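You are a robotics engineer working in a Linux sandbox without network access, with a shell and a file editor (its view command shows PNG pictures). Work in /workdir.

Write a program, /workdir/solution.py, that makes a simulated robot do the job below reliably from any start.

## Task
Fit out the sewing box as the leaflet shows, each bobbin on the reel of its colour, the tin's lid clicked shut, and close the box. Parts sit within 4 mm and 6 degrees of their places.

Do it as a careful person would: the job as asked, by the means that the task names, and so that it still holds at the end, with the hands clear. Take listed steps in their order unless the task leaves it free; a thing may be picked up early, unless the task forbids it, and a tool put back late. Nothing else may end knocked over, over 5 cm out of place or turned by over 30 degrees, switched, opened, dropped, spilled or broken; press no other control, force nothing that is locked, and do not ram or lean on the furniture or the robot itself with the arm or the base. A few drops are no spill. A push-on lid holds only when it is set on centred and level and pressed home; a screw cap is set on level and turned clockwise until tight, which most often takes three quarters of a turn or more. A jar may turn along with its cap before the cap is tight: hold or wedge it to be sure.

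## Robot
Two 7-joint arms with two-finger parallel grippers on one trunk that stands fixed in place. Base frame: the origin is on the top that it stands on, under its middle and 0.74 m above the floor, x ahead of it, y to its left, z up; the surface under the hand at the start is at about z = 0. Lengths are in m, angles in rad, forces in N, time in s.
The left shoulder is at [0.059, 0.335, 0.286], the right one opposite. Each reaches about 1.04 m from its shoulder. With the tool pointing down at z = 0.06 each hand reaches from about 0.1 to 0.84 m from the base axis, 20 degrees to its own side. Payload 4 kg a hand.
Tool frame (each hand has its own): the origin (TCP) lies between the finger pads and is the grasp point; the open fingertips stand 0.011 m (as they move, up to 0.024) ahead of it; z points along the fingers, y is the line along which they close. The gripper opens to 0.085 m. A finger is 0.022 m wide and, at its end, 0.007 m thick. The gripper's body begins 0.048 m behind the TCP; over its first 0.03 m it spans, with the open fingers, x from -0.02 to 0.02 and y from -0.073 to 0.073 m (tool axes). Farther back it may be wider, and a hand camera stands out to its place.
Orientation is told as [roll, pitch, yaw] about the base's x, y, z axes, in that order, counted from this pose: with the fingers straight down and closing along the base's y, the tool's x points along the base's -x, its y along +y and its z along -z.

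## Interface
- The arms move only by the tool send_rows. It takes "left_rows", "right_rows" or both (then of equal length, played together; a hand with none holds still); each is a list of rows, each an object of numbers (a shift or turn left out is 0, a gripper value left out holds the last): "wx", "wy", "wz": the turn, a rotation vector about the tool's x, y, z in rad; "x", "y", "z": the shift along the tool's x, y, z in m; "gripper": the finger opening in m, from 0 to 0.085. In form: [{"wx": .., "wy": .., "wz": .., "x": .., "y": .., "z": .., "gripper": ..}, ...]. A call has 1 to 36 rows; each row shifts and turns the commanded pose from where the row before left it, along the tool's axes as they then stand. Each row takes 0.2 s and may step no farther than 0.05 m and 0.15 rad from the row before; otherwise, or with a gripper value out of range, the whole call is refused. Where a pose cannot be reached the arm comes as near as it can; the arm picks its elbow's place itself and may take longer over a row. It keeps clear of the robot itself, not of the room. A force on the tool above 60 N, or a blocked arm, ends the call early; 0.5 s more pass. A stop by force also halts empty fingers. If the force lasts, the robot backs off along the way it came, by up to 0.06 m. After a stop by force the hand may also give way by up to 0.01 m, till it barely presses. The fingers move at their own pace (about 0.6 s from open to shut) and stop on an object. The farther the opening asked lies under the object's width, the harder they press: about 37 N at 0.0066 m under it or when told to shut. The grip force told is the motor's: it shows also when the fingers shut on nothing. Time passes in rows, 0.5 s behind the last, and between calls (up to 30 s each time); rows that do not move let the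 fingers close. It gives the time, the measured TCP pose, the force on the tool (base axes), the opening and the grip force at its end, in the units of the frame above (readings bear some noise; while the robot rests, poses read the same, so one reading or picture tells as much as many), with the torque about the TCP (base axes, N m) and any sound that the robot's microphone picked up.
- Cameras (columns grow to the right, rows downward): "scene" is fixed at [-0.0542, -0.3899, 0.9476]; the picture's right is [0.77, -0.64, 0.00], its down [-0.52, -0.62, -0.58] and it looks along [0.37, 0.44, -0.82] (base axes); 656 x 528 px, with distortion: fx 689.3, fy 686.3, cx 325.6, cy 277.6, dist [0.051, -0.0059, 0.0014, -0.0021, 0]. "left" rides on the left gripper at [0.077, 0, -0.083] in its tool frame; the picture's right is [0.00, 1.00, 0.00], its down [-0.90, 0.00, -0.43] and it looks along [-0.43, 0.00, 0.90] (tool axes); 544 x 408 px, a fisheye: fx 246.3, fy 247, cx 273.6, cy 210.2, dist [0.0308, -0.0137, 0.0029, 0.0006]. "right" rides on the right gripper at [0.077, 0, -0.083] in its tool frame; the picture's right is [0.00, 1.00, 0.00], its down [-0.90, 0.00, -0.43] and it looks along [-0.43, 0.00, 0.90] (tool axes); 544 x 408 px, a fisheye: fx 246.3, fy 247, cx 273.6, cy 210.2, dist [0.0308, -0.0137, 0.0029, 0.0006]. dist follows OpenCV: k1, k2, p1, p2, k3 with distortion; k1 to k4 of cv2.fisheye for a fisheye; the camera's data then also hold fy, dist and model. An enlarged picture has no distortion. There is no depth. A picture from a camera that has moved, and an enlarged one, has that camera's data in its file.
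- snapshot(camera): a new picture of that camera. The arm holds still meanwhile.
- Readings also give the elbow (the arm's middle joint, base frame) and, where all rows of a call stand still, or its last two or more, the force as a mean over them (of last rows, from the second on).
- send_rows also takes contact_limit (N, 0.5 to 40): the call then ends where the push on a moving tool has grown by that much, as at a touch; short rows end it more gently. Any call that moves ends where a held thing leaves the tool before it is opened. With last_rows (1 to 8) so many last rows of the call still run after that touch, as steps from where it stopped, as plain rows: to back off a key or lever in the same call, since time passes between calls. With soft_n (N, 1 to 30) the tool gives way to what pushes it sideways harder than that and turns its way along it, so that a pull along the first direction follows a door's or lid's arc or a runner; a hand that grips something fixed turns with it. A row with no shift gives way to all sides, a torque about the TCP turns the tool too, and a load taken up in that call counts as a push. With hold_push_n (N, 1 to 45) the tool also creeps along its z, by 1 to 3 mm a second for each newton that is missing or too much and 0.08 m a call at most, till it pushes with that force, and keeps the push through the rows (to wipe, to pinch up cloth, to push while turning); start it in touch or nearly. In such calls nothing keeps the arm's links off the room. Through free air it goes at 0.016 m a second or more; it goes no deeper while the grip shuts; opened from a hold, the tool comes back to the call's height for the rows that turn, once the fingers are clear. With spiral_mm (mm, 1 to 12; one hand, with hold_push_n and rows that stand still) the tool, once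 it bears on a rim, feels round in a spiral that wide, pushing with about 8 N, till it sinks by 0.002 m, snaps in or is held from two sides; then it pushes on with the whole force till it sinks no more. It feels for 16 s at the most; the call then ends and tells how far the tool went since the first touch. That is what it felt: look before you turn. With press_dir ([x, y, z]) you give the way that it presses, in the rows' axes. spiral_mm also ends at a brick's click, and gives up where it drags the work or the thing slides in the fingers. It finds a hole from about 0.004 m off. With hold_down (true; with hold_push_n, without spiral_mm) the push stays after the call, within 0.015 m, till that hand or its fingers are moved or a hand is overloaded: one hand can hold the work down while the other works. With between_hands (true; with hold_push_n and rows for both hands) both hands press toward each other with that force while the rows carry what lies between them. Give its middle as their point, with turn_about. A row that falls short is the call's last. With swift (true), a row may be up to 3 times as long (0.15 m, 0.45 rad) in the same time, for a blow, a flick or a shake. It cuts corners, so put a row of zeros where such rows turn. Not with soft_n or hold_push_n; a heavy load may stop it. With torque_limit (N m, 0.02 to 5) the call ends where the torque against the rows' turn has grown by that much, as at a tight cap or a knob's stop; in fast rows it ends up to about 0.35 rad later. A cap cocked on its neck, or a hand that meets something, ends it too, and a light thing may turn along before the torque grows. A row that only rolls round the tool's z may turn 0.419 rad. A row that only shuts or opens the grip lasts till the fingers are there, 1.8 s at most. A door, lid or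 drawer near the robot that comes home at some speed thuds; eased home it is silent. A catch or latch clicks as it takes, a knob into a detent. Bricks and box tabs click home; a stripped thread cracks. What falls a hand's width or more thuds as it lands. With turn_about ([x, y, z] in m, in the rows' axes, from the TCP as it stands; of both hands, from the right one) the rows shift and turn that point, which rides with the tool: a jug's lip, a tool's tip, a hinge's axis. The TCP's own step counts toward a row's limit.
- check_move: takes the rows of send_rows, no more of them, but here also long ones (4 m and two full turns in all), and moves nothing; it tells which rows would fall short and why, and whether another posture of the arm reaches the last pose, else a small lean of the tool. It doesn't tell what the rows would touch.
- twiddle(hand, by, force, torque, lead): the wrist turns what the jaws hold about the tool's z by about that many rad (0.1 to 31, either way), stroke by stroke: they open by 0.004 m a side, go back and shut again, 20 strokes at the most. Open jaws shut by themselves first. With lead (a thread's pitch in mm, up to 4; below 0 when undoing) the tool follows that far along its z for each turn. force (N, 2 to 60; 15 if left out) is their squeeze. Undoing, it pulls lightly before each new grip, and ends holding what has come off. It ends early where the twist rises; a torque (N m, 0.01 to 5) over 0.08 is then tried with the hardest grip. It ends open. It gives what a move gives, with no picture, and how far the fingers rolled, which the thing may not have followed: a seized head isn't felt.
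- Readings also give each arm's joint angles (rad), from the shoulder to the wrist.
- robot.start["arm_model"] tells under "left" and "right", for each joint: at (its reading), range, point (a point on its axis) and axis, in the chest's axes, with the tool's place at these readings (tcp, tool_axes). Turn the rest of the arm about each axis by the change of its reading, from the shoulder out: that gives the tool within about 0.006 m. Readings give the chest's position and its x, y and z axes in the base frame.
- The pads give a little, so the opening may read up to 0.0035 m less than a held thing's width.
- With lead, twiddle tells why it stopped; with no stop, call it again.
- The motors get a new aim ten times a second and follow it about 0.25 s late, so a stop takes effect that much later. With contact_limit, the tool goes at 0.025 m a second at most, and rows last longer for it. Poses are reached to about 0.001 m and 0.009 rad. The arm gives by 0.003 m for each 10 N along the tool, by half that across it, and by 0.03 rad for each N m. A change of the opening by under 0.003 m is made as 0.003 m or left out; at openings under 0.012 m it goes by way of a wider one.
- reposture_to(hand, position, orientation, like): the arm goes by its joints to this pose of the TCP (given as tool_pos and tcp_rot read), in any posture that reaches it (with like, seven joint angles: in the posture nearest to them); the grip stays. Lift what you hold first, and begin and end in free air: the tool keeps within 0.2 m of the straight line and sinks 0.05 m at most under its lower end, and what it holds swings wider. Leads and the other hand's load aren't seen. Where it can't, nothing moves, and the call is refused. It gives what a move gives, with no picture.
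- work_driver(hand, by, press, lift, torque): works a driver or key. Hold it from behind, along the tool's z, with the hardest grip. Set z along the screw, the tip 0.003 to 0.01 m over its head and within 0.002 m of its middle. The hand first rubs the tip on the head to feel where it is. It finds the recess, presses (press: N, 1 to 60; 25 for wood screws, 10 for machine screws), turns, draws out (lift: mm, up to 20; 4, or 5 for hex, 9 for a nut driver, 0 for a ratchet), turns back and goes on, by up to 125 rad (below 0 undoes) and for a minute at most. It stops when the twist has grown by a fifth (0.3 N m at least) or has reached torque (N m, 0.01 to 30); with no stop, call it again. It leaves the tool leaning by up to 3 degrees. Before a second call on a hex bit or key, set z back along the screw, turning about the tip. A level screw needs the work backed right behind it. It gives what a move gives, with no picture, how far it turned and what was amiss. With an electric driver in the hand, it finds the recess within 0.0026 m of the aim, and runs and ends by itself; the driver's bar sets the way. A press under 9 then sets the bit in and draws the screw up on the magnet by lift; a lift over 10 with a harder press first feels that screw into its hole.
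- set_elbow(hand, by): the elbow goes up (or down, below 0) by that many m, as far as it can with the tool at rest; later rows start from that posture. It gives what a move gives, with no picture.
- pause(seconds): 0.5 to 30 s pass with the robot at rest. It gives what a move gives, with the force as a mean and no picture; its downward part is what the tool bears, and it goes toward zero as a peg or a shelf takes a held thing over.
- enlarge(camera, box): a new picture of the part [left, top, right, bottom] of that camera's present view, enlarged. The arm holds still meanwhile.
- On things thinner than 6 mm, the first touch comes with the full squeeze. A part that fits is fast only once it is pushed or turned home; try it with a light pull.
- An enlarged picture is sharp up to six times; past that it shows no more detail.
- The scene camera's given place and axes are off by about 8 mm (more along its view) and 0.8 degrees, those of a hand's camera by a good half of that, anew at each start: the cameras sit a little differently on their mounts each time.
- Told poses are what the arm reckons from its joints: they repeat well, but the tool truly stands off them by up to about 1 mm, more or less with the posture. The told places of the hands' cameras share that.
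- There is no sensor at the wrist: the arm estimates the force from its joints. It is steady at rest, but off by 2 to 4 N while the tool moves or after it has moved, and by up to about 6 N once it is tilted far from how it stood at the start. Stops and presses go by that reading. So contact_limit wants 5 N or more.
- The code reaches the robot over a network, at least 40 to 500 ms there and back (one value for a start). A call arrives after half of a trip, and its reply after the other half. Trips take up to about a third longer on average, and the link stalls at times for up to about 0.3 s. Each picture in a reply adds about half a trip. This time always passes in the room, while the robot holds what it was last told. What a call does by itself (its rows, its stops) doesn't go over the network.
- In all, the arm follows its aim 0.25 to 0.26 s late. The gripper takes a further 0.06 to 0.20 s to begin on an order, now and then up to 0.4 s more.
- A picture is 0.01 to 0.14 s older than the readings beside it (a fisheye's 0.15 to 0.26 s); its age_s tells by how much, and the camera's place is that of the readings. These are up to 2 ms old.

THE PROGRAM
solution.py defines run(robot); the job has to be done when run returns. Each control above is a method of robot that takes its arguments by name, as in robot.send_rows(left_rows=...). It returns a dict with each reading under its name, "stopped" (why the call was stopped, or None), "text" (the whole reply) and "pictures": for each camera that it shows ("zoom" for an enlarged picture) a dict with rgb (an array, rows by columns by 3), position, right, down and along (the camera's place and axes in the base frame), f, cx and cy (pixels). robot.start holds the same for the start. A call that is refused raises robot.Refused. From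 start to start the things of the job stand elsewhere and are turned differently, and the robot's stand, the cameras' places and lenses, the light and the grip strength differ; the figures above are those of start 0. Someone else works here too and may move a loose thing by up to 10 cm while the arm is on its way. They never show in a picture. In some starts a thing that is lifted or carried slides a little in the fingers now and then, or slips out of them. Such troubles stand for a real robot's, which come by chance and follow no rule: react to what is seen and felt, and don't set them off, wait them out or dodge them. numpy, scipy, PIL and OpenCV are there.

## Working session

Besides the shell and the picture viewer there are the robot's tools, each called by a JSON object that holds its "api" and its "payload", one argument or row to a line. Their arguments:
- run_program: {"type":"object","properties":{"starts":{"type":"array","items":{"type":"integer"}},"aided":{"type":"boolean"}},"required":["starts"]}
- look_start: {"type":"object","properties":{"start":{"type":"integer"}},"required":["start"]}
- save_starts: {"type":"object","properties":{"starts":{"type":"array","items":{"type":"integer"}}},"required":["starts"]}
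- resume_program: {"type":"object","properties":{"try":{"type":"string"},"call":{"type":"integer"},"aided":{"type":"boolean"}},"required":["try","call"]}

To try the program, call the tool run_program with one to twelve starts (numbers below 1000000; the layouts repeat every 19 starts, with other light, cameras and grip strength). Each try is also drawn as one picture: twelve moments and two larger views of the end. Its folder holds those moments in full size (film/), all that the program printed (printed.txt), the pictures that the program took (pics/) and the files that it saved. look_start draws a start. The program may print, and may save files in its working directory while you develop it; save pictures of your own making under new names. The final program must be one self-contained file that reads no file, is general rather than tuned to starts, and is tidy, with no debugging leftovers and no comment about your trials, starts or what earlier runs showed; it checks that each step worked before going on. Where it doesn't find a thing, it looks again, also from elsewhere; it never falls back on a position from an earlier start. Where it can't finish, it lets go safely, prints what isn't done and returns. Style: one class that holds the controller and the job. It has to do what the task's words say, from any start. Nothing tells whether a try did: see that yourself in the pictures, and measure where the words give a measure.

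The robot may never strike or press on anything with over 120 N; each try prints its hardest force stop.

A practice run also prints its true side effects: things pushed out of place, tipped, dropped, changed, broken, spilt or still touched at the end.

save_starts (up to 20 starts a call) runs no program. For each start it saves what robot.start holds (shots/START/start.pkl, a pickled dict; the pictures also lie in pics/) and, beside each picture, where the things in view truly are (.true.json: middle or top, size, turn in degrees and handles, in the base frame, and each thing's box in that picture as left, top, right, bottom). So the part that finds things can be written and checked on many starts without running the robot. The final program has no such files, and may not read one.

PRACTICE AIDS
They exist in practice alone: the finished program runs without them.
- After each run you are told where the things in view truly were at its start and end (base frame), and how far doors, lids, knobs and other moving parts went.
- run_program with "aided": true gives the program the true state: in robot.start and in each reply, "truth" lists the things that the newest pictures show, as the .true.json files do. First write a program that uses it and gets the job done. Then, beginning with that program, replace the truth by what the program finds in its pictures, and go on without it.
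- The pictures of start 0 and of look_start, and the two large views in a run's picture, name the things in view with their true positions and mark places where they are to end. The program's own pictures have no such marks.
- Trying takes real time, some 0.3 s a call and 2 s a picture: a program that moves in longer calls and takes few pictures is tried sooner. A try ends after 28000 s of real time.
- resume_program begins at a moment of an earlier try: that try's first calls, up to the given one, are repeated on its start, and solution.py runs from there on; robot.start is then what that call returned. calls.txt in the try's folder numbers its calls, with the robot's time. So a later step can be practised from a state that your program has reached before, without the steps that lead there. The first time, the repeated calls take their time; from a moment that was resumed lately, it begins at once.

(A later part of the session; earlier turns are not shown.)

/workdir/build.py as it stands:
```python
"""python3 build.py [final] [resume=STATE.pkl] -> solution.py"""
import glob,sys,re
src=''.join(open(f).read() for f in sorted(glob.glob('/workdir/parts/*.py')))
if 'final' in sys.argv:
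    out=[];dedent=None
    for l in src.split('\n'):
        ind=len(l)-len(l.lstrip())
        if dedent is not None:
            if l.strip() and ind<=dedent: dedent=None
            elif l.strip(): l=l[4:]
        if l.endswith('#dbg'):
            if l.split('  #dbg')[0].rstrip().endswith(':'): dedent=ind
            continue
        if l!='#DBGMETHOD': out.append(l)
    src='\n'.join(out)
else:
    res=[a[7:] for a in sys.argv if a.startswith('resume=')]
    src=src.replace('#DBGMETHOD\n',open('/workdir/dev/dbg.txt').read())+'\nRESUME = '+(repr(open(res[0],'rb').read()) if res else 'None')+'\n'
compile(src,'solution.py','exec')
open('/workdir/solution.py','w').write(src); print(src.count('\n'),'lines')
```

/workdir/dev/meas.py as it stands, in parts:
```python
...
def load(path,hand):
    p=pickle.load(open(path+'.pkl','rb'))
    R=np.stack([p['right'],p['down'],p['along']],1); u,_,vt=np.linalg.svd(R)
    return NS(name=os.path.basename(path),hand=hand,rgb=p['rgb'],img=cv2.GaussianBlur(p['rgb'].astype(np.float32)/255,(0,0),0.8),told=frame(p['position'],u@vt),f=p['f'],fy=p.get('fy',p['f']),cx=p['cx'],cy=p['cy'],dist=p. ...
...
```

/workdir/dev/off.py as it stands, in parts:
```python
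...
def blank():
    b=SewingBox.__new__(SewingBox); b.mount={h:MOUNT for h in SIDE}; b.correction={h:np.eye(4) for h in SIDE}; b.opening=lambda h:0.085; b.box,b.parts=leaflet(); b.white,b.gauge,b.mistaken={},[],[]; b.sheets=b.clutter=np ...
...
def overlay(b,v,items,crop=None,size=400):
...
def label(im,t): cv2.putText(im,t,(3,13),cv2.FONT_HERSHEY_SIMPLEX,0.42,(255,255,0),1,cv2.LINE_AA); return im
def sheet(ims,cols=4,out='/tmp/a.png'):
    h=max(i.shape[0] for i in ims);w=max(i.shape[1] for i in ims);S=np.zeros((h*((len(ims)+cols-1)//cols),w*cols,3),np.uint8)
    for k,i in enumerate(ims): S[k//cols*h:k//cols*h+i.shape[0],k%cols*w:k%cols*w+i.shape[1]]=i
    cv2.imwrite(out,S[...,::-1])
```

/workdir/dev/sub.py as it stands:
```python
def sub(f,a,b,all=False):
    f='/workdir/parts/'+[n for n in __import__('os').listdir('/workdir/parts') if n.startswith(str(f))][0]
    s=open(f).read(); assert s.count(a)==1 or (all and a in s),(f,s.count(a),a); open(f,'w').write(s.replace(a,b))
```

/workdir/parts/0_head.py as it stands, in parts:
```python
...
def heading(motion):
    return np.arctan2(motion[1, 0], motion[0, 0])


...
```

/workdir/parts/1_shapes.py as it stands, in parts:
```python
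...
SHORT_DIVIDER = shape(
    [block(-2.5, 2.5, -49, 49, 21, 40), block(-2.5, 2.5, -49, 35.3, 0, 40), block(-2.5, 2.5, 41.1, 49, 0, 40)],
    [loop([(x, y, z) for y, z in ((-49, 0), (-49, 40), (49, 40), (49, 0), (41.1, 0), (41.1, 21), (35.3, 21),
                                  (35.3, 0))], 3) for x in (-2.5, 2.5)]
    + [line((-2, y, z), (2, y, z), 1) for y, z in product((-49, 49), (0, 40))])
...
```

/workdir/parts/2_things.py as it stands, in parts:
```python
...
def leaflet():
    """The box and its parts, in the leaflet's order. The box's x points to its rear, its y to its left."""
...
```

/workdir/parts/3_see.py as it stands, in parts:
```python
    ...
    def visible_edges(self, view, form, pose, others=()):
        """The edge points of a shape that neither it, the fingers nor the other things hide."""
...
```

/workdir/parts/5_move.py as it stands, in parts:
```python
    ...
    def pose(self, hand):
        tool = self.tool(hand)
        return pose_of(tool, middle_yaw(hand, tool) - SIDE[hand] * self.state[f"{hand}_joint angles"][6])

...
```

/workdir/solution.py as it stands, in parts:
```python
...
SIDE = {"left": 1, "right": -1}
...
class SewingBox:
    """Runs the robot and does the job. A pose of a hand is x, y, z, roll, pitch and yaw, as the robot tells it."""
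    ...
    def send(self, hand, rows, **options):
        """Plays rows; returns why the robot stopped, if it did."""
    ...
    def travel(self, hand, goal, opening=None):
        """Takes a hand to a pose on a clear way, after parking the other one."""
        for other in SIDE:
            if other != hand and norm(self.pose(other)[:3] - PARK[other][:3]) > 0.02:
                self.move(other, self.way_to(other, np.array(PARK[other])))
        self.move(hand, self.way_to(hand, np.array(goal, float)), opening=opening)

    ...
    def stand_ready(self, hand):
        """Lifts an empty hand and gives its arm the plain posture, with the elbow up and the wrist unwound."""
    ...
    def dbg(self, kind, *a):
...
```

View /tmp/a.png

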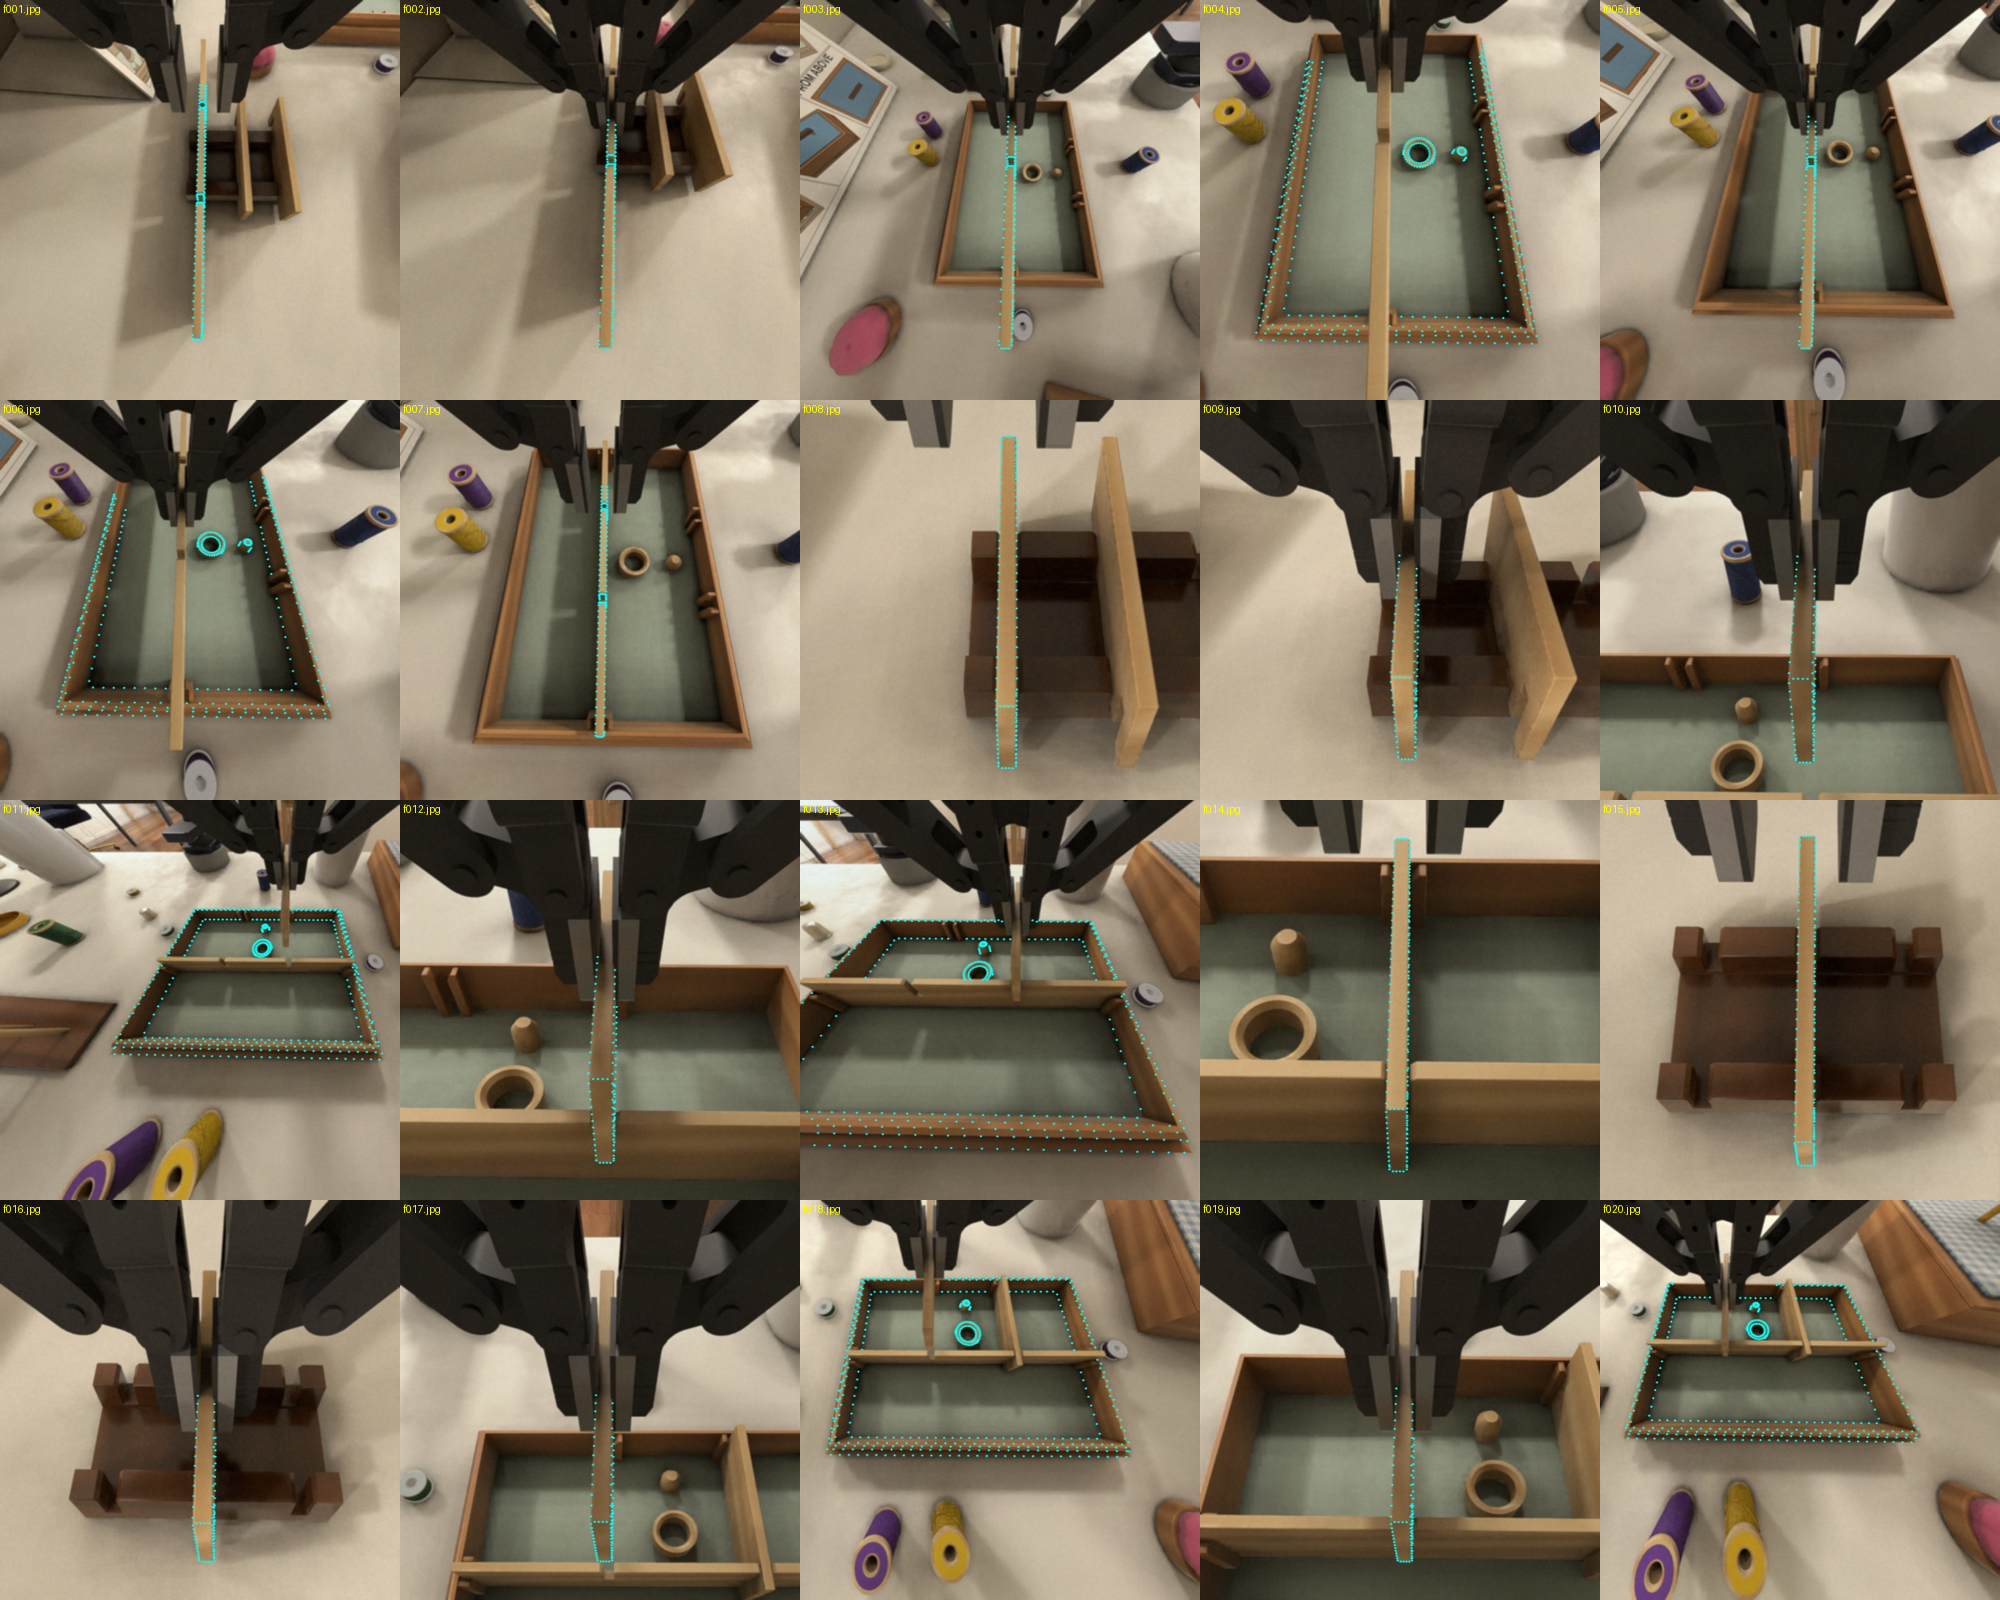

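```bash
cd /workdir && cat >> dev/off.py <<'E'
def loadsurvey(run,k=0):
    V,m=pickle.load(open(W+f'runs/{run}/survey{k}.pkl','rb'))
    for i,v in enumerate(V): v.image=cv2.imdecode(v.jpg,1).astype(np.float32)/255; v.name=str(i)
    return V
def loadstate(run,k=0):
    b=blank(); f=sorted(glob.glob(W+f'runs/{run}/state_*.pkl'))[k]; b.__dict__.update(pickle.load(open(f,'rb')))
    for t,u in zip([b.box,*b.parts],[leaflet()[0],*leaflet()[1]]): t.__dict__.update({k:v for k,v in vars(u).items() if k not in('pose','done','base')})
    return b
E
cd dev && python3 - <<'E'
from off import *
b=loadstate('008_start0'); V=loadsurvey('008_start0'); ims=[]
print(b.correction)
for t in b.parts[1:3]: print(t.pose[:3,3],np.degrees(heading(t.pose)))
for v in V:
    if len(b.visible_edges(v,SHORT_DIVIDER,b.parts[2].pose))>100:
        ims.append(label(overlay(b,v,[(t.shape,t.pose,[o for o in b.parts[:3] if o is not t]) for t in b.parts[2:3]],crop=25,size=400),v.name))
sheet(ims,4)
E
```

```text
{'left': array([[ 9.99946781e-01,  5.18790286e-03,  8.91747970e-03,
        -4.12722120e-03],
       [-5.20064009e-03,  9.99985489e-01,  1.40574907e-03,
        -3.00410026e-03],
       [-8.91005741e-03, -1.45205086e-03,  9.99959250e-01,
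         3.38468478e-05],
       [ 0.00000000e+00,  0.00000000e+00,  0.00000000e+00,
         1.00000000e+00]]), 'right': array([[ 9.99998932e-01,  1.13532084e-03,  9.20495501e-04,
        -1.19786162e-03],
       [-1.13454125e-03,  9.99998998e-01, -8.47010877e-04,
        -1.13130278e-03],
       [-9.21456207e-04,  8.45965632e-04,  9.99999218e-01,
        -7.42789762e-03],
       [ 0.00000000e+00,  0.00000000e+00,  0.00000000e+00,
         1.00000000e+00]])}
[0.41408073 0.48641233 0.006     ] -177.17010706519102
[0.44834164 0.48819737 0.006     ] -176.99283758035952
```

View /tmp/a.png

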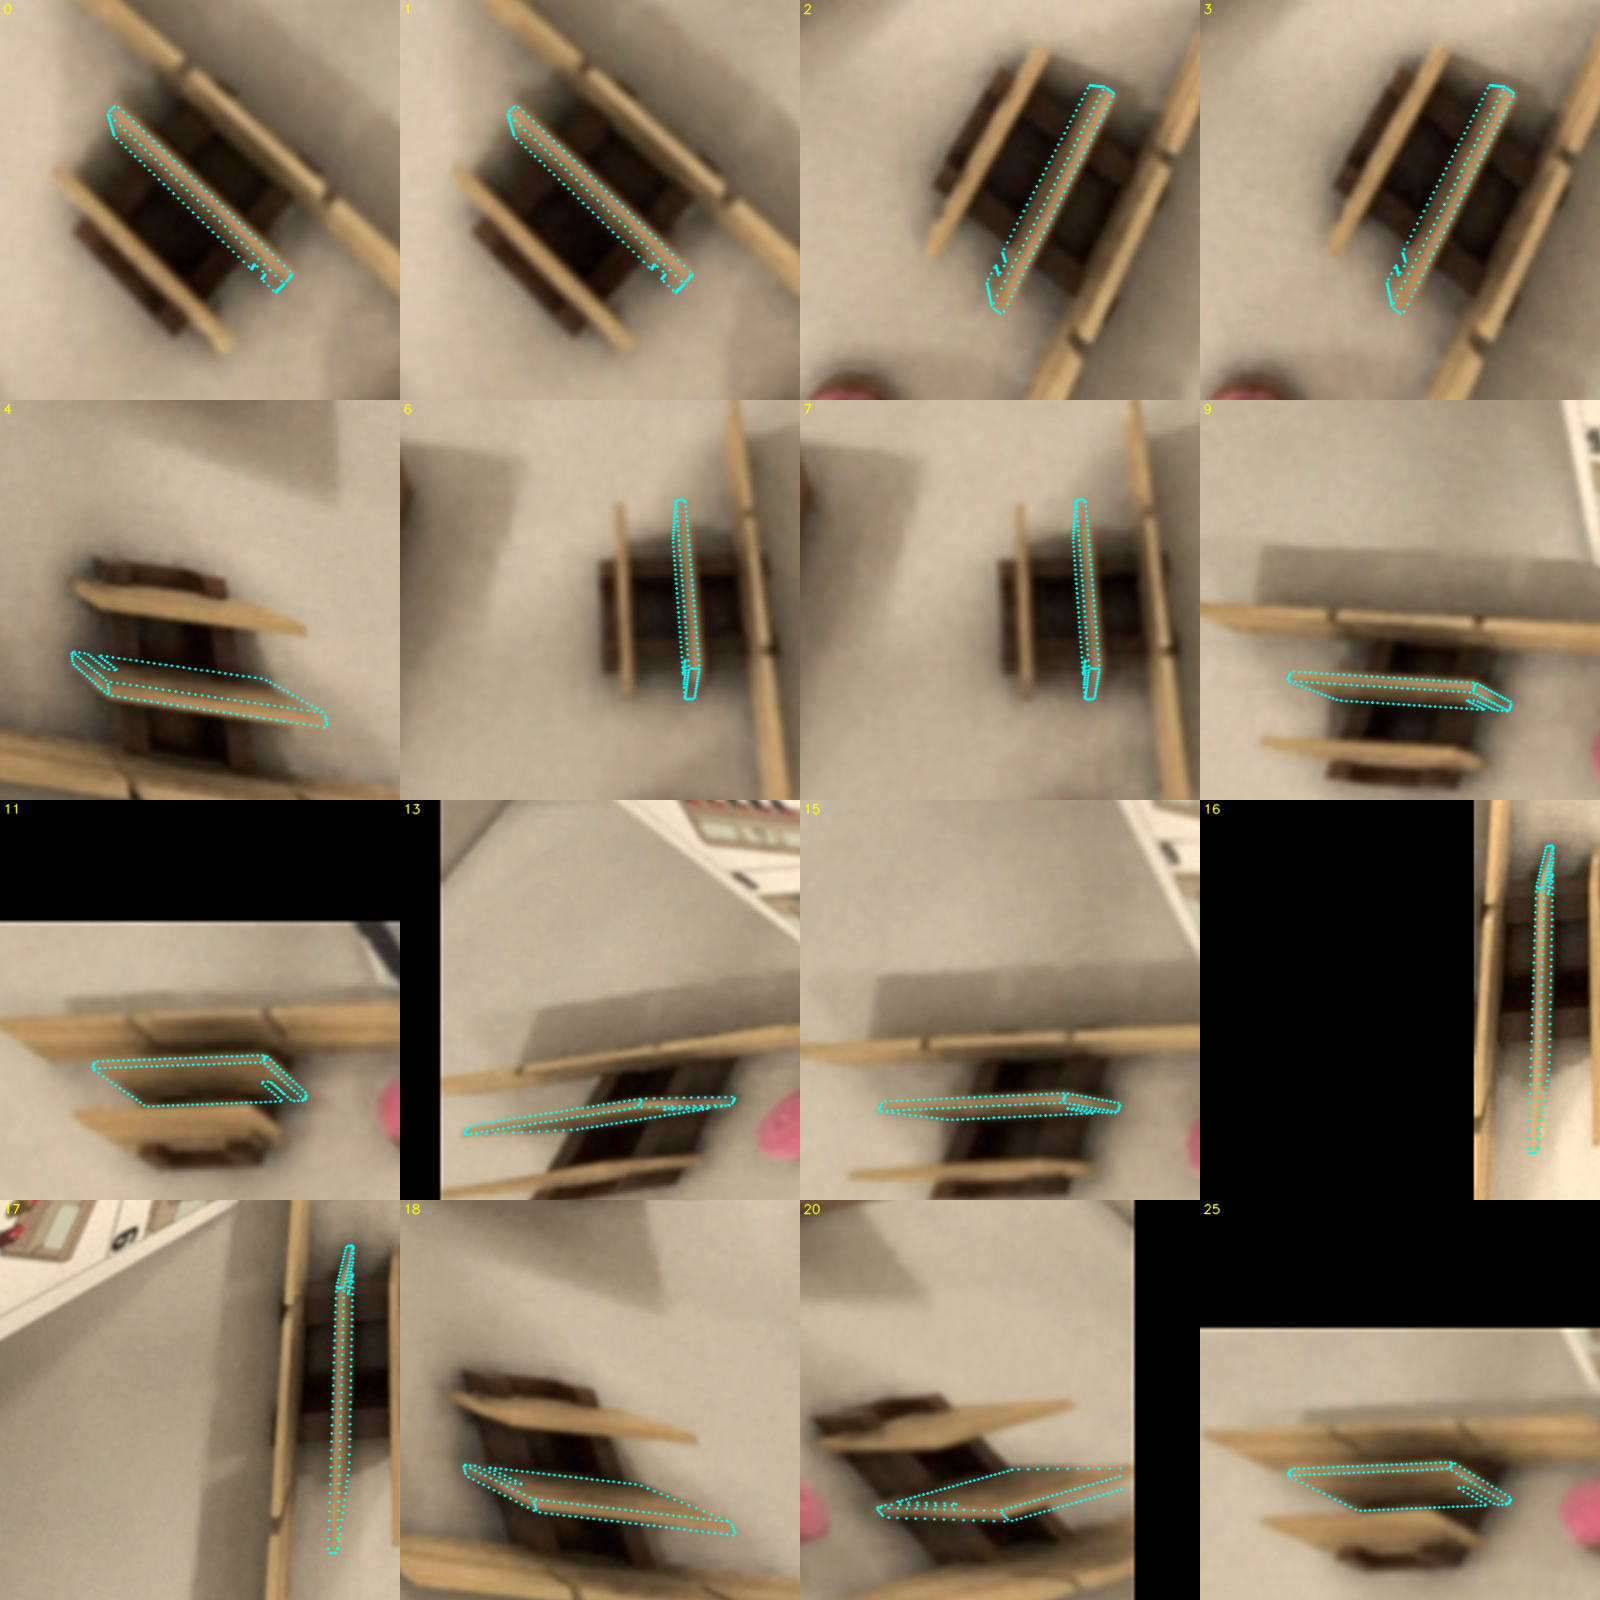

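```bash
cd /workdir && cat > res.py <<'E'
"""python3 res.py RUN [index|name]: lists states, or builds a resume solution and prints the call number"""
import sys,glob,re,subprocess
run=glob.glob(f'/workdir/runs/{sys.argv[1]}*')[0]
calls=open(run+'/calls.txt').read().split('\n')
S=sorted(glob.glob(run+'/state_*.pkl'))
log=open(run+'/log.txt',errors='ignore').read()
names={float(t):n for n,t in re.findall(r'=== (.*) t=([\d.]+)',log)}
def call(t):
    best=None
    for c in calls:
        m=re.match(r'\s*(\d+)\D+?([\d.]+) ?s',c)
        if m and float(m[2])<=t+0.051 and ('send_rows' in c or 'reposture' in c): best=int(m[1])
    return best
for i,f in enumerate(S):
    t=float(f[-11:-4]); n=names.get(t,'?')
    if len(sys.argv)<3: print(i,t,n,call(t))
    elif sys.argv[2]==str(i) or sys.argv[2]==n:
        subprocess.run(['python3','/workdir/build.py','resume='+f]); print(run.split('/')[-1],'call',call(t),n); break
E
head -5 runs/008_start0/calls.txt; grep -n '21[01]\.' runs/008_start0/calls.txt; python3 res.py 008
```

```text
1 1.4 s send_rows
2 3.8 s reposture_to
3 5.2 s send_rows
4 7.8 s reposture_to
5 10.4 s send_rows
129:129 211.0 s send_rows
130:130 211.1 s enlarge
131:131 211.5 s check_move
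0 95.5 ? 61
1 166.3 ? 95
2 211.0 ? 129
```

```bash
cd /workdir && sed -i "s/if m and float(m\[2\])<=t+0.051 and ('send_rows' in c or 'reposture' in c)/if m and float(m[2])<=t+0.051 and ('send_rows' in c or 'reposture' in c)/" res.py && cd dev && python3 - <<'E'
from sub import sub
sub(2,'(-30.2, y, 8.3, -np.pi / 2), 28, 5','(-30.2, y, 8.3, -np.pi / 2), 40, 5')
E
cd .. && python3 res.py 008 2
```

```text
1156 lines
008_start0 call 129 ?
```

{"api": "resume_program", "payload": {
  "try": "008_start0",
  "call": 129
}}

```text
start 0: the program crashed; ended at 248 s after 30 calls; force stops 0; side effects: sb short0 is still touched; picture: runs/009_start0/film.png
truly, at the start (base frame, m): sewing box middle [0.285, 0.185, 0.018], turned -90.0 degrees; long divider middle [0.484, 0.49, 0.026], turned -87.0 degrees; short divider middle [0.45, 0.488, 0.026], turned -87.0 degrees; short divider middle [0.416, 0.486, 0.026], turned -87.0 degrees; peg rail middle [0.357, -0.113, 0.034], turned -92.0 degrees; cotton reel middle [0.433, -0.042, 0.022], turned 144.0 degrees; full bobbin middle [0.287, -0.342, 0.006], turned -38.0 degrees; cotton reel middle [0.424, 0.159, 0.022], turned -18.0 degrees; full bobbin middle [0.13, -0.125, 0.006], turned -11.0 degrees; cotton reel middle [0.245, -0.145, 0.022], turned -136.0 degrees; full bobbin middle [0.229, 0.01, 0.006], turned 89.0 degrees; cotton reel middle [0.109, 0.167, 0.022], turned -173.0 degrees; full bobbin middle [0.455, -0.102, 0.006], turned 33.0 degrees; cotton reel middle [0.43, 0.108, 0.022], turned 127.0 degrees; full bobbin middle [0.28, 0.351, 0.006], turned -77.0 degrees; felt pincushion middle [0.434, 0.356, 0.018], turned -89.0 degrees
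truly, at the end (base frame, m): sewing box middle [0.285, 0.185, 0.018], turned -90.0 degrees; long divider middle [0.294, 0.185, 0.028], turned -90.0 degrees; short divider middle [0.255, 0.146, 0.046], turned 0.0 degrees; short divider middle [0.255, 0.225, 0.028], turned 0.0 degrees; peg rail middle [0.357, -0.113, 0.034], turned -92.0 degrees; cotton reel middle [0.433, -0.042, 0.022], turned 144.0 degrees; full bobbin middle [0.287, -0.342, 0.006], turned -38.0 degrees; cotton reel middle [0.424, 0.159, 0.022], turned -18.0 degrees; full bobbin middle [0.13, -0.125, 0.006], turned -11.0 degrees; cotton reel middle [0.245, -0.145, 0.022], turned -136.0 degrees; full bobbin middle [0.229, 0.01, 0.006], turned 89.0 degrees; cotton reel middle [0.109, 0.167, 0.022], turned -173.0 degrees; full bobbin middle [0.455, -0.102, 0.006], turned 33.0 degrees; cotton reel middle [0.43, 0.108, 0.022], turned 127.0 degrees; full bobbin middle [0.28, 0.351, 0.006], turned -77.0 degrees; felt pincushion middle [0.434, 0.356, 0.018], turned -89.0 degrees
Traceback (most recent call last):
  File "solution.py", line 1154, in run
    SewingBox(robot).run()
    ~~~~~~~~~~~~~~~~~~~~^^
  File "solution.py", line 1098, in run
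    self.fit_in(thing)
    ~~~~~~~~~~~^^^^^^^
  File "solution.py", line 1089, in fit_in
    self.put(thing, plan)
    ~~~~~~~~^^^^^^^^^^^^^
  File "solution.py", line 1051, in put
    raise RuntimeError(f"the {thing.name} doesn't go home")
RuntimeError: the right short divider doesn't go home
```

```bash
cd /workdir/runs/009_start0 && cut -c1-260 log.txt
```

```text
=== right short divider t=211.0 real=0
  plan right short divider left [0.448 0.488 0.05  0.    0.    1.623] [0.255 0.145 0.052 0.001 0.004 3.142] 1.07 0.012
  routes 1 1
  check left ok
   [214.9] l 15  [ 0.4489  0.4889  0.1295 -0.002  -0.      1.621 ] F [1.2, -1.6, -0.6] w 0.0167 j [-0.7  0.5 -0.5  1.8  0.3  0.8  1.6]  left joints allow a turn about the tool's z of: [2.269, -6.109]
  fit#1 right short divider [-1.4 -0.4  0.   0.   0.  -1.2] [0.87] at [449.8 488.7   6. ] -267.06
   [216.5] l 4  [ 0.4501  0.4876  0.0815 -0.002  -0.002   1.621 ] F [1.5, -1.0, -1.5] w 0.0167 j [-0.7  0.6 -0.4  1.9  0.4  0.7  1.5]  left joints allow a turn about the tool's z of: [2.269, -5.934]
   [217.5] l 2  [0.4501 0.4891 0.0805 0.005  0.005  1.621 ] F [1.8, -1.4, -1.1] w 0.0167 j [-0.7  0.6 -0.4  1.9  0.4  0.7  1.6]  left joints allow a turn about the tool's z of: [2.269, -5.934]
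   [218.6] l 2  [ 0.4494  0.4888  0.0812 -0.002  -0.002   1.621 ] F [1.3, -1.5, -0.9] w 0.0167 j [-0.7  0.6 -0.4  1.9  0.4  0.7  1.5]  left joints allow a turn about the tool's z of: [2.269, -5.934]
   [219.6] l 2  [ 0.4494  0.4887  0.0811 -0.002  -0.002   1.621 ] F [1.4, -1.5, -0.9] w 0.0167 j [-0.7  0.6 -0.4  1.9  0.4  0.7  1.5]  left joints allow a turn about the tool's z of: [2.269, -5.934]
  settle [-0.4 -0.   0.1 -2.  -2.  -1.1]
   [221.8] l 8 {'contact_limit': 7} [0.4496 0.4884 0.0499 0.003  0.004  1.625 ] F [1.9, -1.6, 2.4] w 0.0167 j [-0.7  0.7 -0.4  1.9  0.4  0.6  1.5]  left joints allow a turn about the tool's z of: [2.269, -5.934]
   [222.8] l 2  [ 0.45    0.4891  0.0502 -0.004  -0.004   1.627 ] F [1.9, -2.6, 1.9] w 0.0167 j [-0.7  0.7 -0.4  1.9  0.4  0.6  1.5]  left joints allow a turn about the tool's z of: [2.269, -5.934]
   [223.8] l 2  [0.4497 0.4883 0.0502 0.004  0.004  1.618 ] F [2.9, -1.7, 2.4] w 0.0167 j [-0.7  0.7 -0.4  1.9  0.4  0.6  1.5]  left joints allow a turn about the tool's z of: [2.269, -5.934]
   [224.8] l 2  [ 0.45    0.4891  0.0511 -0.002  -0.002   1.623 ] F [2.3, -1.9, 2.2] w 0.0167 j [-0.7  0.7 -0.4  1.9  0.4  0.6  1.5]  left joints allow a turn about the tool's z of: [2.269, -5.934]
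   [225.8] l 2  [0.4495 0.4888 0.0492 0.     0.     1.623 ] F [1.6, -2.1, 2.2] w 0.0167 j [-0.7  0.7 -0.4  1.9  0.4  0.6  1.5]  left joints allow a turn about the tool's z of: [2.269, -5.934]
  settle [-0.3  0.1 -1.   0.   0.   0.9]
   [227.2] l 2  [0.4495 0.4889 0.0493 0.     0.     1.623 ] F [1.7, -2.1, 2.4] w 0.0049 j [-0.7  0.7 -0.4  1.9  0.4  0.6  1.5]  left joints allow a turn about the tool's z of: [2.269, -5.934]
  fit#2 right short divider [-0.4 -0.1  0.   0.   0.  -1.5] [0.75] at [449.9 489.    5.1] -267.1
   [229.7] l 8  [0.4497 0.4887 0.1399 0.     0.     1.623 ] F [2.7, -0.7, -0.3] w 0.0049 j [-0.7  0.5 -0.5  1.8  0.3  0.9  1.6]  left joints allow a turn about the tool's z of: [2.269, -6.109]
   [233.3] l 13  [0.2541 0.1455 0.1502 0.002  0.002  3.1432] F [2.0, -1.2, 2.0] w 0.0049 j [ 0.9  0.2  0.2  2.3 -0.   0.7 -0.7]  left joints allow a turn about the tool's z of: [5.585, -4.014]
  fit#3 right short divider [ 0.  -0.1  0.1 -0.   5.5] [0.8] at [254.3 145.9 105.9] -180.0
  fit#4 box [-0.2  0.1 -0.4 -0.3 -2.1 -0.5] [0.76] at [285.2 185.4  -0.8] -89.98
   [235.1] l 4  [0.2547 0.146  0.0976 0.004  0.005  3.1412] F [1.1, -0.2, 1.0] w 0.0049 j [ 0.9  0.3  0.1  2.4 -0.1  0.5 -0.7]  left joints allow a turn about the tool's z of: [5.585, -4.014]
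   [236.1] l 2  [0.255  0.1444 0.0974 0.004  0.005  3.1412] F [0.4, -0.1, 1.0] w 0.0049 j [ 0.9  0.3  0.1  2.4 -0.1  0.5 -0.7]  left joints allow a turn about the tool's z of: [5.585, -4.014]
   [237.1] l 2  [ 0.2549  0.1443  0.0974 -0.004   0.013   3.141 ] F [0.6, -0.4, 0.0] w 0.0049 j [ 0.9  0.3  0.2  2.4 -0.1  0.5 -0.7]  left joints allow a turn about the tool's z of: [5.585, -4.014]
   [238.2] l 2  [ 0.2551  0.1456  0.0973 -0.002   0.      3.1502] F [-0.4, -1.2, -0.1] w 0.0049 j [ 0.9  0.3  0.1  2.4 -0.1  0.5 -0.7]  left joints allow a turn about the tool's z of: [5.585, -4.014]
  settle [ 0.3  0.5 -0.3 -3.1 -5.9  6.7]
  fit#5 right short divider [ 0.5 -0.4 -0.  -0.   5. ] [0.7] at [255.7 146.4  53.1] -179.6
  fit#6 box [ 0.4  0.1  0.2 -0.5  0.5  0. ] [0.85] at [285.6 185.5  -0.5] -89.98
   [239.6] l 2  [0.2547 0.146  0.095  0.004  0.005  3.1412] F [-0.4, -0.7, -0.1] w 0.0049 j [ 0.9  0.3  0.1  2.4 -0.1  0.5 -0.6]  left joints allow a turn about the tool's z of: [5.585, -4.014]
   [240.7] l 2  [0.2549 0.1446 0.095  0.004  0.005  3.1412] F [0.4, -0.2, -0.1] w 0.0049 j [ 0.9  0.3  0.1  2.4 -0.1  0.5 -0.7]  left joints allow a turn about the tool's z of: [5.585, -4.014]
   [241.7] l 2  [0.2553 0.1456 0.095  0.004  0.005  3.1412] F [0.3, -1.5, 0.0] w 0.0049 j [ 0.9  0.3  0.1  2.4 -0.1  0.5 -0.6]  left joints allow a turn about the tool's z of: [5.585, -4.014]
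   [242.7] l 2  [ 0.2553  0.1455  0.095  -0.004   0.012   3.1502] F [0.6, -1.5, 0.3] w 0.0049 j [ 0.9  0.3  0.2  2.4 -0.1  0.5 -0.7]  left joints allow a turn about the tool's z of: [5.585, -4.014]
  settle [ 0.1  0.3  0.1 -5.6  6.6  6.7]
   [245.7] l 12 {'contact_limit': 7} [0.2558 0.1448 0.0859 0.004  0.005  3.1412] F [-0.6, -1.8, -1.0] w 0.0049 j [ 0.9  0.3  0.1  2.4 -0.1  0.4 -0.6]  left joints allow a turn about the tool's z of: [5.236, -3.84]
  lower 0.033 [ 0.6 -0.4 34.   2.4 -0.4 -2.3]
   [247.8] l 11 {'contact_limit': 7} [0.2545 0.1458 0.0695 0.004  0.005  3.1412] F [0.5, -0.8, 0.6] w 0.0049 j [ 0.8  0.4  0.1  2.4 -0.1  0.3 -0.6] STOP stopped in row 7 (left hand): the force on the tool changed by as much as was asked; the commanded pose now
  lower 0.004 [-0.7  0.6 17.6  2.4 -0.4 -2.3]
```

```bash
cd /workdir && grep STOP runs/009_start0/log.txt | cut -c150-700; cat > exp.py <<'E'
"""python3 exp.py FILE [resume=..]: builds a debug solution whose run() is FILE's"""
import sys,subprocess
subprocess.run(['python3','/workdir/build.py',*sys.argv[2:]])
open('/workdir/solution.py','a').write('\n'+open(sys.argv[1]).read())
E
cat > /tmp/e1.py <<'E'
def run(robot):
    b=SewingBox(robot); f=open('exp.txt','w'); np.set_printoptions(suppress=True,linewidth=200)
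    for h in SIDE: b.stand_ready(h)
    h='left'; b.travel(h,(0.26,0.145,0.15,0,0,3.14))
    def show(tag):
        print(tag,np.round((b.pose(h)-p0)*1000,1),np.round((np.array(b.state[h+'_joint angles'])-j0)*1000),file=f)
    for key,step in (('wz',0.002),('wy',0.002),('x',0.0003),('z',0.0005)):
        p0=b.pose(h); j0=np.array(b.state[h+'_joint angles']); c=0
        for s in [1]*7+[-1]*10+[1]*3:
            b.send(h,[{key:s*step},{'x':0.0}]); c+=s*step; show(f'{key} {c*1000:5.1f}')
E
python3 exp.py /tmp/e1.py
```

```text
TOP stopped in row 7 (left hand): the force on the tool changed by as much as was asked; the commanded pose now lies on the row's line, as far along as the tool got left joints allow a turn about the tool's z of: [5.236, -3.665] | stopped in row 7 (left hand): the force on the tool changed by as much as was asked; the commanded pose now lies on the row's line, as far along as the tool got
1156 lines
```

{"api": "run_program", "payload": {
  "starts": [0]
}}

```text
start 0: the program ran to its end; ended at 96 s after 86 calls; force stops 0; side effects: none; picture: runs/010_start0/film.png
truly, at the start (base frame, m): sewing box middle [0.285, 0.185, 0.018], turned -90.0 degrees; long divider middle [0.484, 0.49, 0.026], turned -87.0 degrees; short divider middle [0.45, 0.488, 0.026], turned -87.0 degrees; short divider middle [0.416, 0.486, 0.026], turned -87.0 degrees; peg rail middle [0.357, -0.113, 0.034], turned -92.0 degrees; cotton reel middle [0.433, -0.042, 0.022], turned 144.0 degrees; full bobbin middle [0.287, -0.342, 0.006], turned -38.0 degrees; cotton reel middle [0.424, 0.159, 0.022], turned -18.0 degrees; full bobbin middle [0.13, -0.125, 0.006], turned -11.0 degrees; cotton reel middle [0.245, -0.145, 0.022], turned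 -136.0 degrees; full bobbin middle [0.229, 0.01, 0.006], turned 89.0 degrees; cotton reel middle [0.109, 0.167, 0.022], turned -173.0 degrees; full bobbin middle [0.455, -0.102, 0.006], turned 33.0 degrees; cotton reel middle [0.43, 0.108, 0.022], turned 127.0 degrees; full bobbin middle [0.28, 0.351, 0.006], turned -77.0 degrees; felt pincushion middle [0.434, 0.356, 0.018], turned -89.0 degrees
truly, at the end (base frame, m): sewing box middle [0.285, 0.185, 0.018], turned -90.0 degrees; long divider middle [0.484, 0.49, 0.026], turned -87.0 degrees; short divider middle [0.45, 0.488, 0.026], turned -87.0 degrees; short divider middle [0.416, 0.486, 0.026], turned -87.0 degrees; peg rail middle [0.357, -0.113, 0.034], turned -92.0 degrees; cotton reel middle [0.433, -0.042, 0.022], turned 144.0 degrees; full bobbin middle [0.287, -0.342, 0.006], turned -38.0 degrees; cotton reel middle [0.424, 0.159, 0.022], turned -18.0 degrees; full bobbin middle [0.13, -0.125, 0.006], turned -11.0 degrees; cotton reel middle [0.245, -0.145, 0.022], turned -136.0 degrees; full bobbin middle [0.229, 0.01, 0.006], turned 89.0 degrees; cotton reel middle [0.109, 0.167, 0.022], turned -173.0 degrees; full bobbin middle [0.455, -0.102, 0.006], turned 33.0 degrees; cotton reel middle [0.43, 0.108, 0.022], turned 127.0 degrees; full bobbin middle [0.28, 0.351, 0.006], turned -77.0 degrees; felt pincushion middle [0.434, 0.356, 0.018], turned -89.0 degrees
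```

```bash
cd /workdir && cat runs/010_start0/exp.txt
```

```text
wz   2.0 [ 0.1  0.   0.2  0.   0.  -2. ] [ 0.  0. -2.  0.  0.  0.  4.]
wz   4.0 [ 0.1  0.   0.1  0.   0.  -2. ] [ 0.  0. -2.  0.  0.  0.  4.]
wz   6.0 [  0.2  -0.3  -1.3   0.    0.  -10.2] [-2.  3. -2.  2.  1. -4. 11.]
wz   8.0 [  0.3  -0.3  -1.2   0.    0.  -10.2] [ 0.  3. -2.  2.  1. -4. 11.]
wz  10.0 [  0.2  -0.3  -1.2   0.    0.  -10.2] [ 0.  3. -2.  2.  1. -4. 11.]
wz  12.0 [  0.2  -0.3  -1.2   0.    0.  -10.2] [-2.  3. -2.  2.  1. -4. 11.]
wz  14.0 [  0.2  -0.3  -1.2   0.    0.  -10.2] [ 0.  3. -2.  2.  1. -4. 11.]
wz  12.0 [  0.2  -0.3  -1.2   0.    0.  -10.2] [ 0.  3. -2.  2.  1. -4. 11.]
wz  10.0 [  0.2  -0.3  -1.2   0.    0.  -10.2] [ 0.  3. -2.  2.  1. -4. 11.]
wz   8.0 [  0.2  -0.3  -1.2   0.    0.  -10.2] [ 0.  3. -2.  2.  1. -4. 11.]
wz   6.0 [  0.2  -0.3  -1.2   0.    0.  -10.2] [ 0.  3. -2.  2.  1. -4. 11.]
wz   4.0 [  0.2  -0.3  -1.2   0.    0.  -10.2] [ 0.  3. -2.  2.  1. -4. 11.]
wz   2.0 [ 0.2 -0.3 -1.2 -1.   0.  -1. ] [ 0.  3.  0.  2.  0. -4.  2.]
wz   0.0 [ 0.2 -0.3 -1.2 -1.   0.  -1. ] [ 0.  3.  0.  2.  0. -4.  2.]
wz  -2.0 [ 0.2 -0.3 -1.2 -1.   0.  -1. ] [ 0.  3.  0.  2.  0. -4.  2.]
wz  -4.0 [ 0.2 -0.3 -1.2 -1.   0.  -1. ] [ 0.  3.  0.  2.  0. -4.  2.]
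wz  -6.0 [ 0.2 -0.3 -1.2 -1.   0.  -1. ] [ 0.  3.  0.  2.  0. -4.  2.]
wz  -4.0 [ 0.2 -0.3 -1.2 -1.   0.  -1. ] [ 0.  3.  0.  2.  0. -4.  2.]
wz  -2.0 [ 0.2 -0.3 -1.2 -1.   0.  -1. ] [ 0.  3.  0.  2.  0. -4.  2.]
wz   0.0 [ 0.2 -0.3 -1.2 -1.   0.  -1. ] [ 0.  3.  0.  2.  0. -4.  2.]
wy   2.0 [0. 0. 0. 0. 0. 0.] [0. 0. 0. 0. 0. 0. 0.]
wy   4.0 [ 0.1  0.1  1.1 -6.   7.  -0.2] [ 12.  -3.   0.  -4.  12.   6. -19.]
wy   6.0 [ 0.1  0.1  1.  -1.  12.  -1. ] [ 11.  -9.   0.   5.  12.  -7. -19.]
wy   8.0 [ 0.   0.2  1.  -1.  12.  -1. ] [ 11.  -9.   0.   5.  12.  -7. -19.]
wy  10.0 [ 0.   0.2  1.  -1.  12.  -1. ] [ 11.  -9.   0.   5.  12.  -7. -19.]
wy  12.0 [ 0.   0.2  1.  -1.  12.  -1. ] [ 11.  -9.   0.   5.  12.  -7. -19.]
wy  14.0 [ 0.   0.2  1.  -1.  12.  -1. ] [ 11.  -9.   0.   5.  12.  -7. -19.]
wy  12.0 [ 0.   0.2  1.  -1.  12.  -1. ] [ 11.  -9.   0.   5.  12.  -7. -19.]
wy  10.0 [ 0.   0.2  1.  -1.  12.  -1. ] [ 11.  -9.   0.   5.  12.  -7. -19.]
wy   8.0 [ 0.   0.2  1.  -1.  12.  -1. ] [ 11.  -9.   0.   5.  12.  -7. -19.]
wy   6.0 [ 0.   0.2  1.  -1.  12.  -1. ] [ 11.  -9.   0.   5.  12.  -7. -19.]
wy   4.0 [ 0.   0.2  1.  -1.  12.  -1. ] [ 11.  -9.   0.   5.  12.  -7. -19.]
wy   2.0 [ 0.   0.1  1.  -7.   6.  -0.2] [ 12.  -3.   0.  -4.  12.   6. -19.]
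wy   0.0 [ 0.1  0.1  1.  -7.   7.  -0.2] [ 12.  -3.   0.  -2.  12.   4. -19.]
wy  -2.0 [ 0.2  0.2  1.   1.   0.  -1. ] [ 0. -3.  0. -2.  0.  2.  2.]
wy  -4.0 [ 0.2  0.2  1.   1.   0.  -1. ] [ 0. -3.  0. -2.  0.  4.  2.]
wy  -6.0 [ 0.2  0.2  1.   1.   0.  -1. ] [ 0. -3.  0. -2.  0.  4.  2.]
wy  -4.0 [ 0.2  0.2  1.   1.   0.  -1. ] [ 0. -3.  0. -2.  0.  4.  2.]
wy  -2.0 [ 0.2  0.2  1.   1.   0.  -1. ] [ 0. -3.  0. -2.  0.  4.  2.]
wy   0.0 [ 0.2  0.2  1.   1.   0.  -1. ] [ 0. -3.  0. -2.  0.  4.  2.]
x   0.3 [0. 0. 0. 0. 0. 0.] [0. 0. 0. 0. 0. 0. 0.]
x   0.6 [0. 0. 0. 0. 0. 0.] [0. 0. 0. 0. 0. 0. 0.]
x   0.9 [0. 0. 0. 0. 0. 0.] [0. 0. 0. 0. 0. 0. 0.]
x   1.2 [1.2 0.1 0.  0.  0.  0. ] [-2.  3.  0. -3.  0.  0.  3.]
x   1.5 [1.2 0.1 0.1 0.  0.  0. ] [-2.  1.  0. -3.  0.  0.  3.]
x   1.8 [1.2 0.1 0.1 0.  0.  0. ] [-2.  1.  0. -3.  0.  0.  3.]
x   2.1 [1.2 0.1 0.1 0.  0.  0. ] [-2.  1.  0. -3.  0.  0.  3.]
x   1.8 [ 1.2  0.1  0.1  0.  -0.   0.8] [-2.  1.  0. -3.  0.  0.  3.]
x   1.5 [1.2 0.1 0.1 0.  0.  0. ] [-2.  1.  0. -3.  0.  0.  3.]
x   1.2 [1.2 0.1 0.1 0.  0.  0. ] [-2.  1.  0. -3.  0.  0.  3.]
x   0.9 [1.2 0.1 0.1 0.  0.  0. ] [-2.  1.  0. -3.  0.  0.  3.]
x   0.6 [ 0.7 -0.1 -0.2  0.   2.   0. ] [-2.  1.  0. -2.  0. -2.  2.]
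x   0.3 [ 0.6 -0.1 -0.3  0.  -0.   0.8] [-2.  1.  0. -2.  0. -2.  2.]
x   0.0 [ 0.   0.1 -0.2  0.   2.   0.8] [ 0.  0.  0.  0.  0. -2.  0.]
x  -0.3 [-0.1  0.2 -0.3  0.   0.   0. ] [ 0.  1.  0.  0.  0. -2.  0.]
x  -0.6 [-0.1  0.2 -0.3  0.   1.   0.8] [ 0.  1.  0.  0.  0. -2.  0.]
x  -0.9 [-1.6 -0.2 -0.2  0.   1.   0.8] [ 2. -2. -2.  4.  0. -2. -4.]
x  -0.6 [-1.6 -0.2 -0.2  0.   1.   0.8] [ 2.  0. -2.  4.  0. -2. -4.]
x  -0.3 [ 0.   0.2 -0.3 -1.  -0.   0. ] [ 0.  1.  0.  0.  0. -2.  0.]
x   0.0 [ 0.   0.1 -0.2 -1.  -0.   0. ] [ 0.  1.  0.  0.  0. -2.  0.]
z   0.5 [-0.1  0.   0.   0.   0.   0. ] [0. 0. 0. 0. 0. 0. 0.]
z   1.0 [-0.1  0.  -1.1  0.   0.  -0.2] [ 0.  2.  0.  2.  1. -5. -2.]
z   1.5 [ 0.   0.  -1.1  1.   0.   0. ] [ 0.  2.  0.  2.  1. -5. -2.]
z   2.0 [-0.2  0.  -2.3  0.   0.   0.8] [ 2.  5.  0.  4.  1. -9. -4.]
z   2.5 [-0.1  0.  -2.3  0.   0.   1. ] [ 2.  5.  0.  4.  1. -9. -4.]
z   3.0 [ 0.   0.  -3.4  0.   0.   0.8] [  2.   7.   0.   5.   3. -12.  -4.]
z   3.5 [ 0.1  0.  -3.3  0.   0.   0.8] [  2.   7.   0.   5.   3. -12.  -4.]
z   3.0 [ 0.1  0.  -3.3  1.   0.   0. ] [  2.   7.   0.   5.   3. -12.  -4.]
z   2.5 [ 0.1  0.  -3.3  0.   0.   0.8] [  2.   7.   0.   5.   3. -12.  -4.]
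z   2.0 [-0.1 -0.3 -2.1  1.   0.   0. ] [ 2.  5.  0.  4.  1. -9. -4.]
z   1.5 [-0.1 -0.2 -2.2  0.   0.   0.8] [ 2.  5.  0.  4.  1. -9. -4.]
z   1.0 [-0.1 -0.1 -1.3  1.   0.   0. ] [ 0.  2.  0.  2.  1. -5. -2.]
z   0.5 [-0.1 -0.1 -1.4  0.   0.   0.8] [ 0.  2.  0.  2.  1. -5. -2.]
z   0.0 [ 0.  -0.2 -0.4  0.   0.   0. ] [ 0.  0.  0.  0.  0. -2.  0.]
z  -0.5 [-0.1 -0.2  0.5  0.   0.   0. ] [ 0. -3.  0. -2. -2.  4.  2.]
z  -1.0 [-0.1 -0.2  0.4  0.   0.   0. ] [ 0. -1.  0. -2. -2.  4.  2.]
z  -1.5 [-0.1 -0.3  1.9  0.   2.   0. ] [-2. -5. -2. -3. -2.  7.  2.]
z  -1.0 [ 0.  -0.1  0.5  0.   1.  -0.2] [ 0. -1.  0. -2. -2.  4.  0.]
z  -0.5 [ 0.1 -0.2  0.6  0.   1.  -0.2] [ 0. -1.  0. -2. -2.  4.  0.]
z   0.0 [-0.1 -0.3 -0.6  0.   1.  -0.2] [ 0.  0.  0.  0.  0. -2.  0.]
```

```bash
cd /workdir
tail -2 runs/009_start0/calls.txt; cat > /tmp/e1.py <<'E'
def run(robot):
    b=SewingBox(robot); b.dbg('resume'); h='left'
    b.dbg('send',h,0,{})
    b.travel=None
    b.send(h,[{'x':0.0}]*3,hold_push_n=10,spiral_mm=2)
    print(b.state['text'][-900:])
    b.send(h,[{'x':0.0}]*3)
E
python3 exp.py /tmp/e1.py resume=runs/008_start0/state_00211.0.pkl
```

```text
158 245.7 s send_rows
159 247.8 s send_rows
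1156 lines
```

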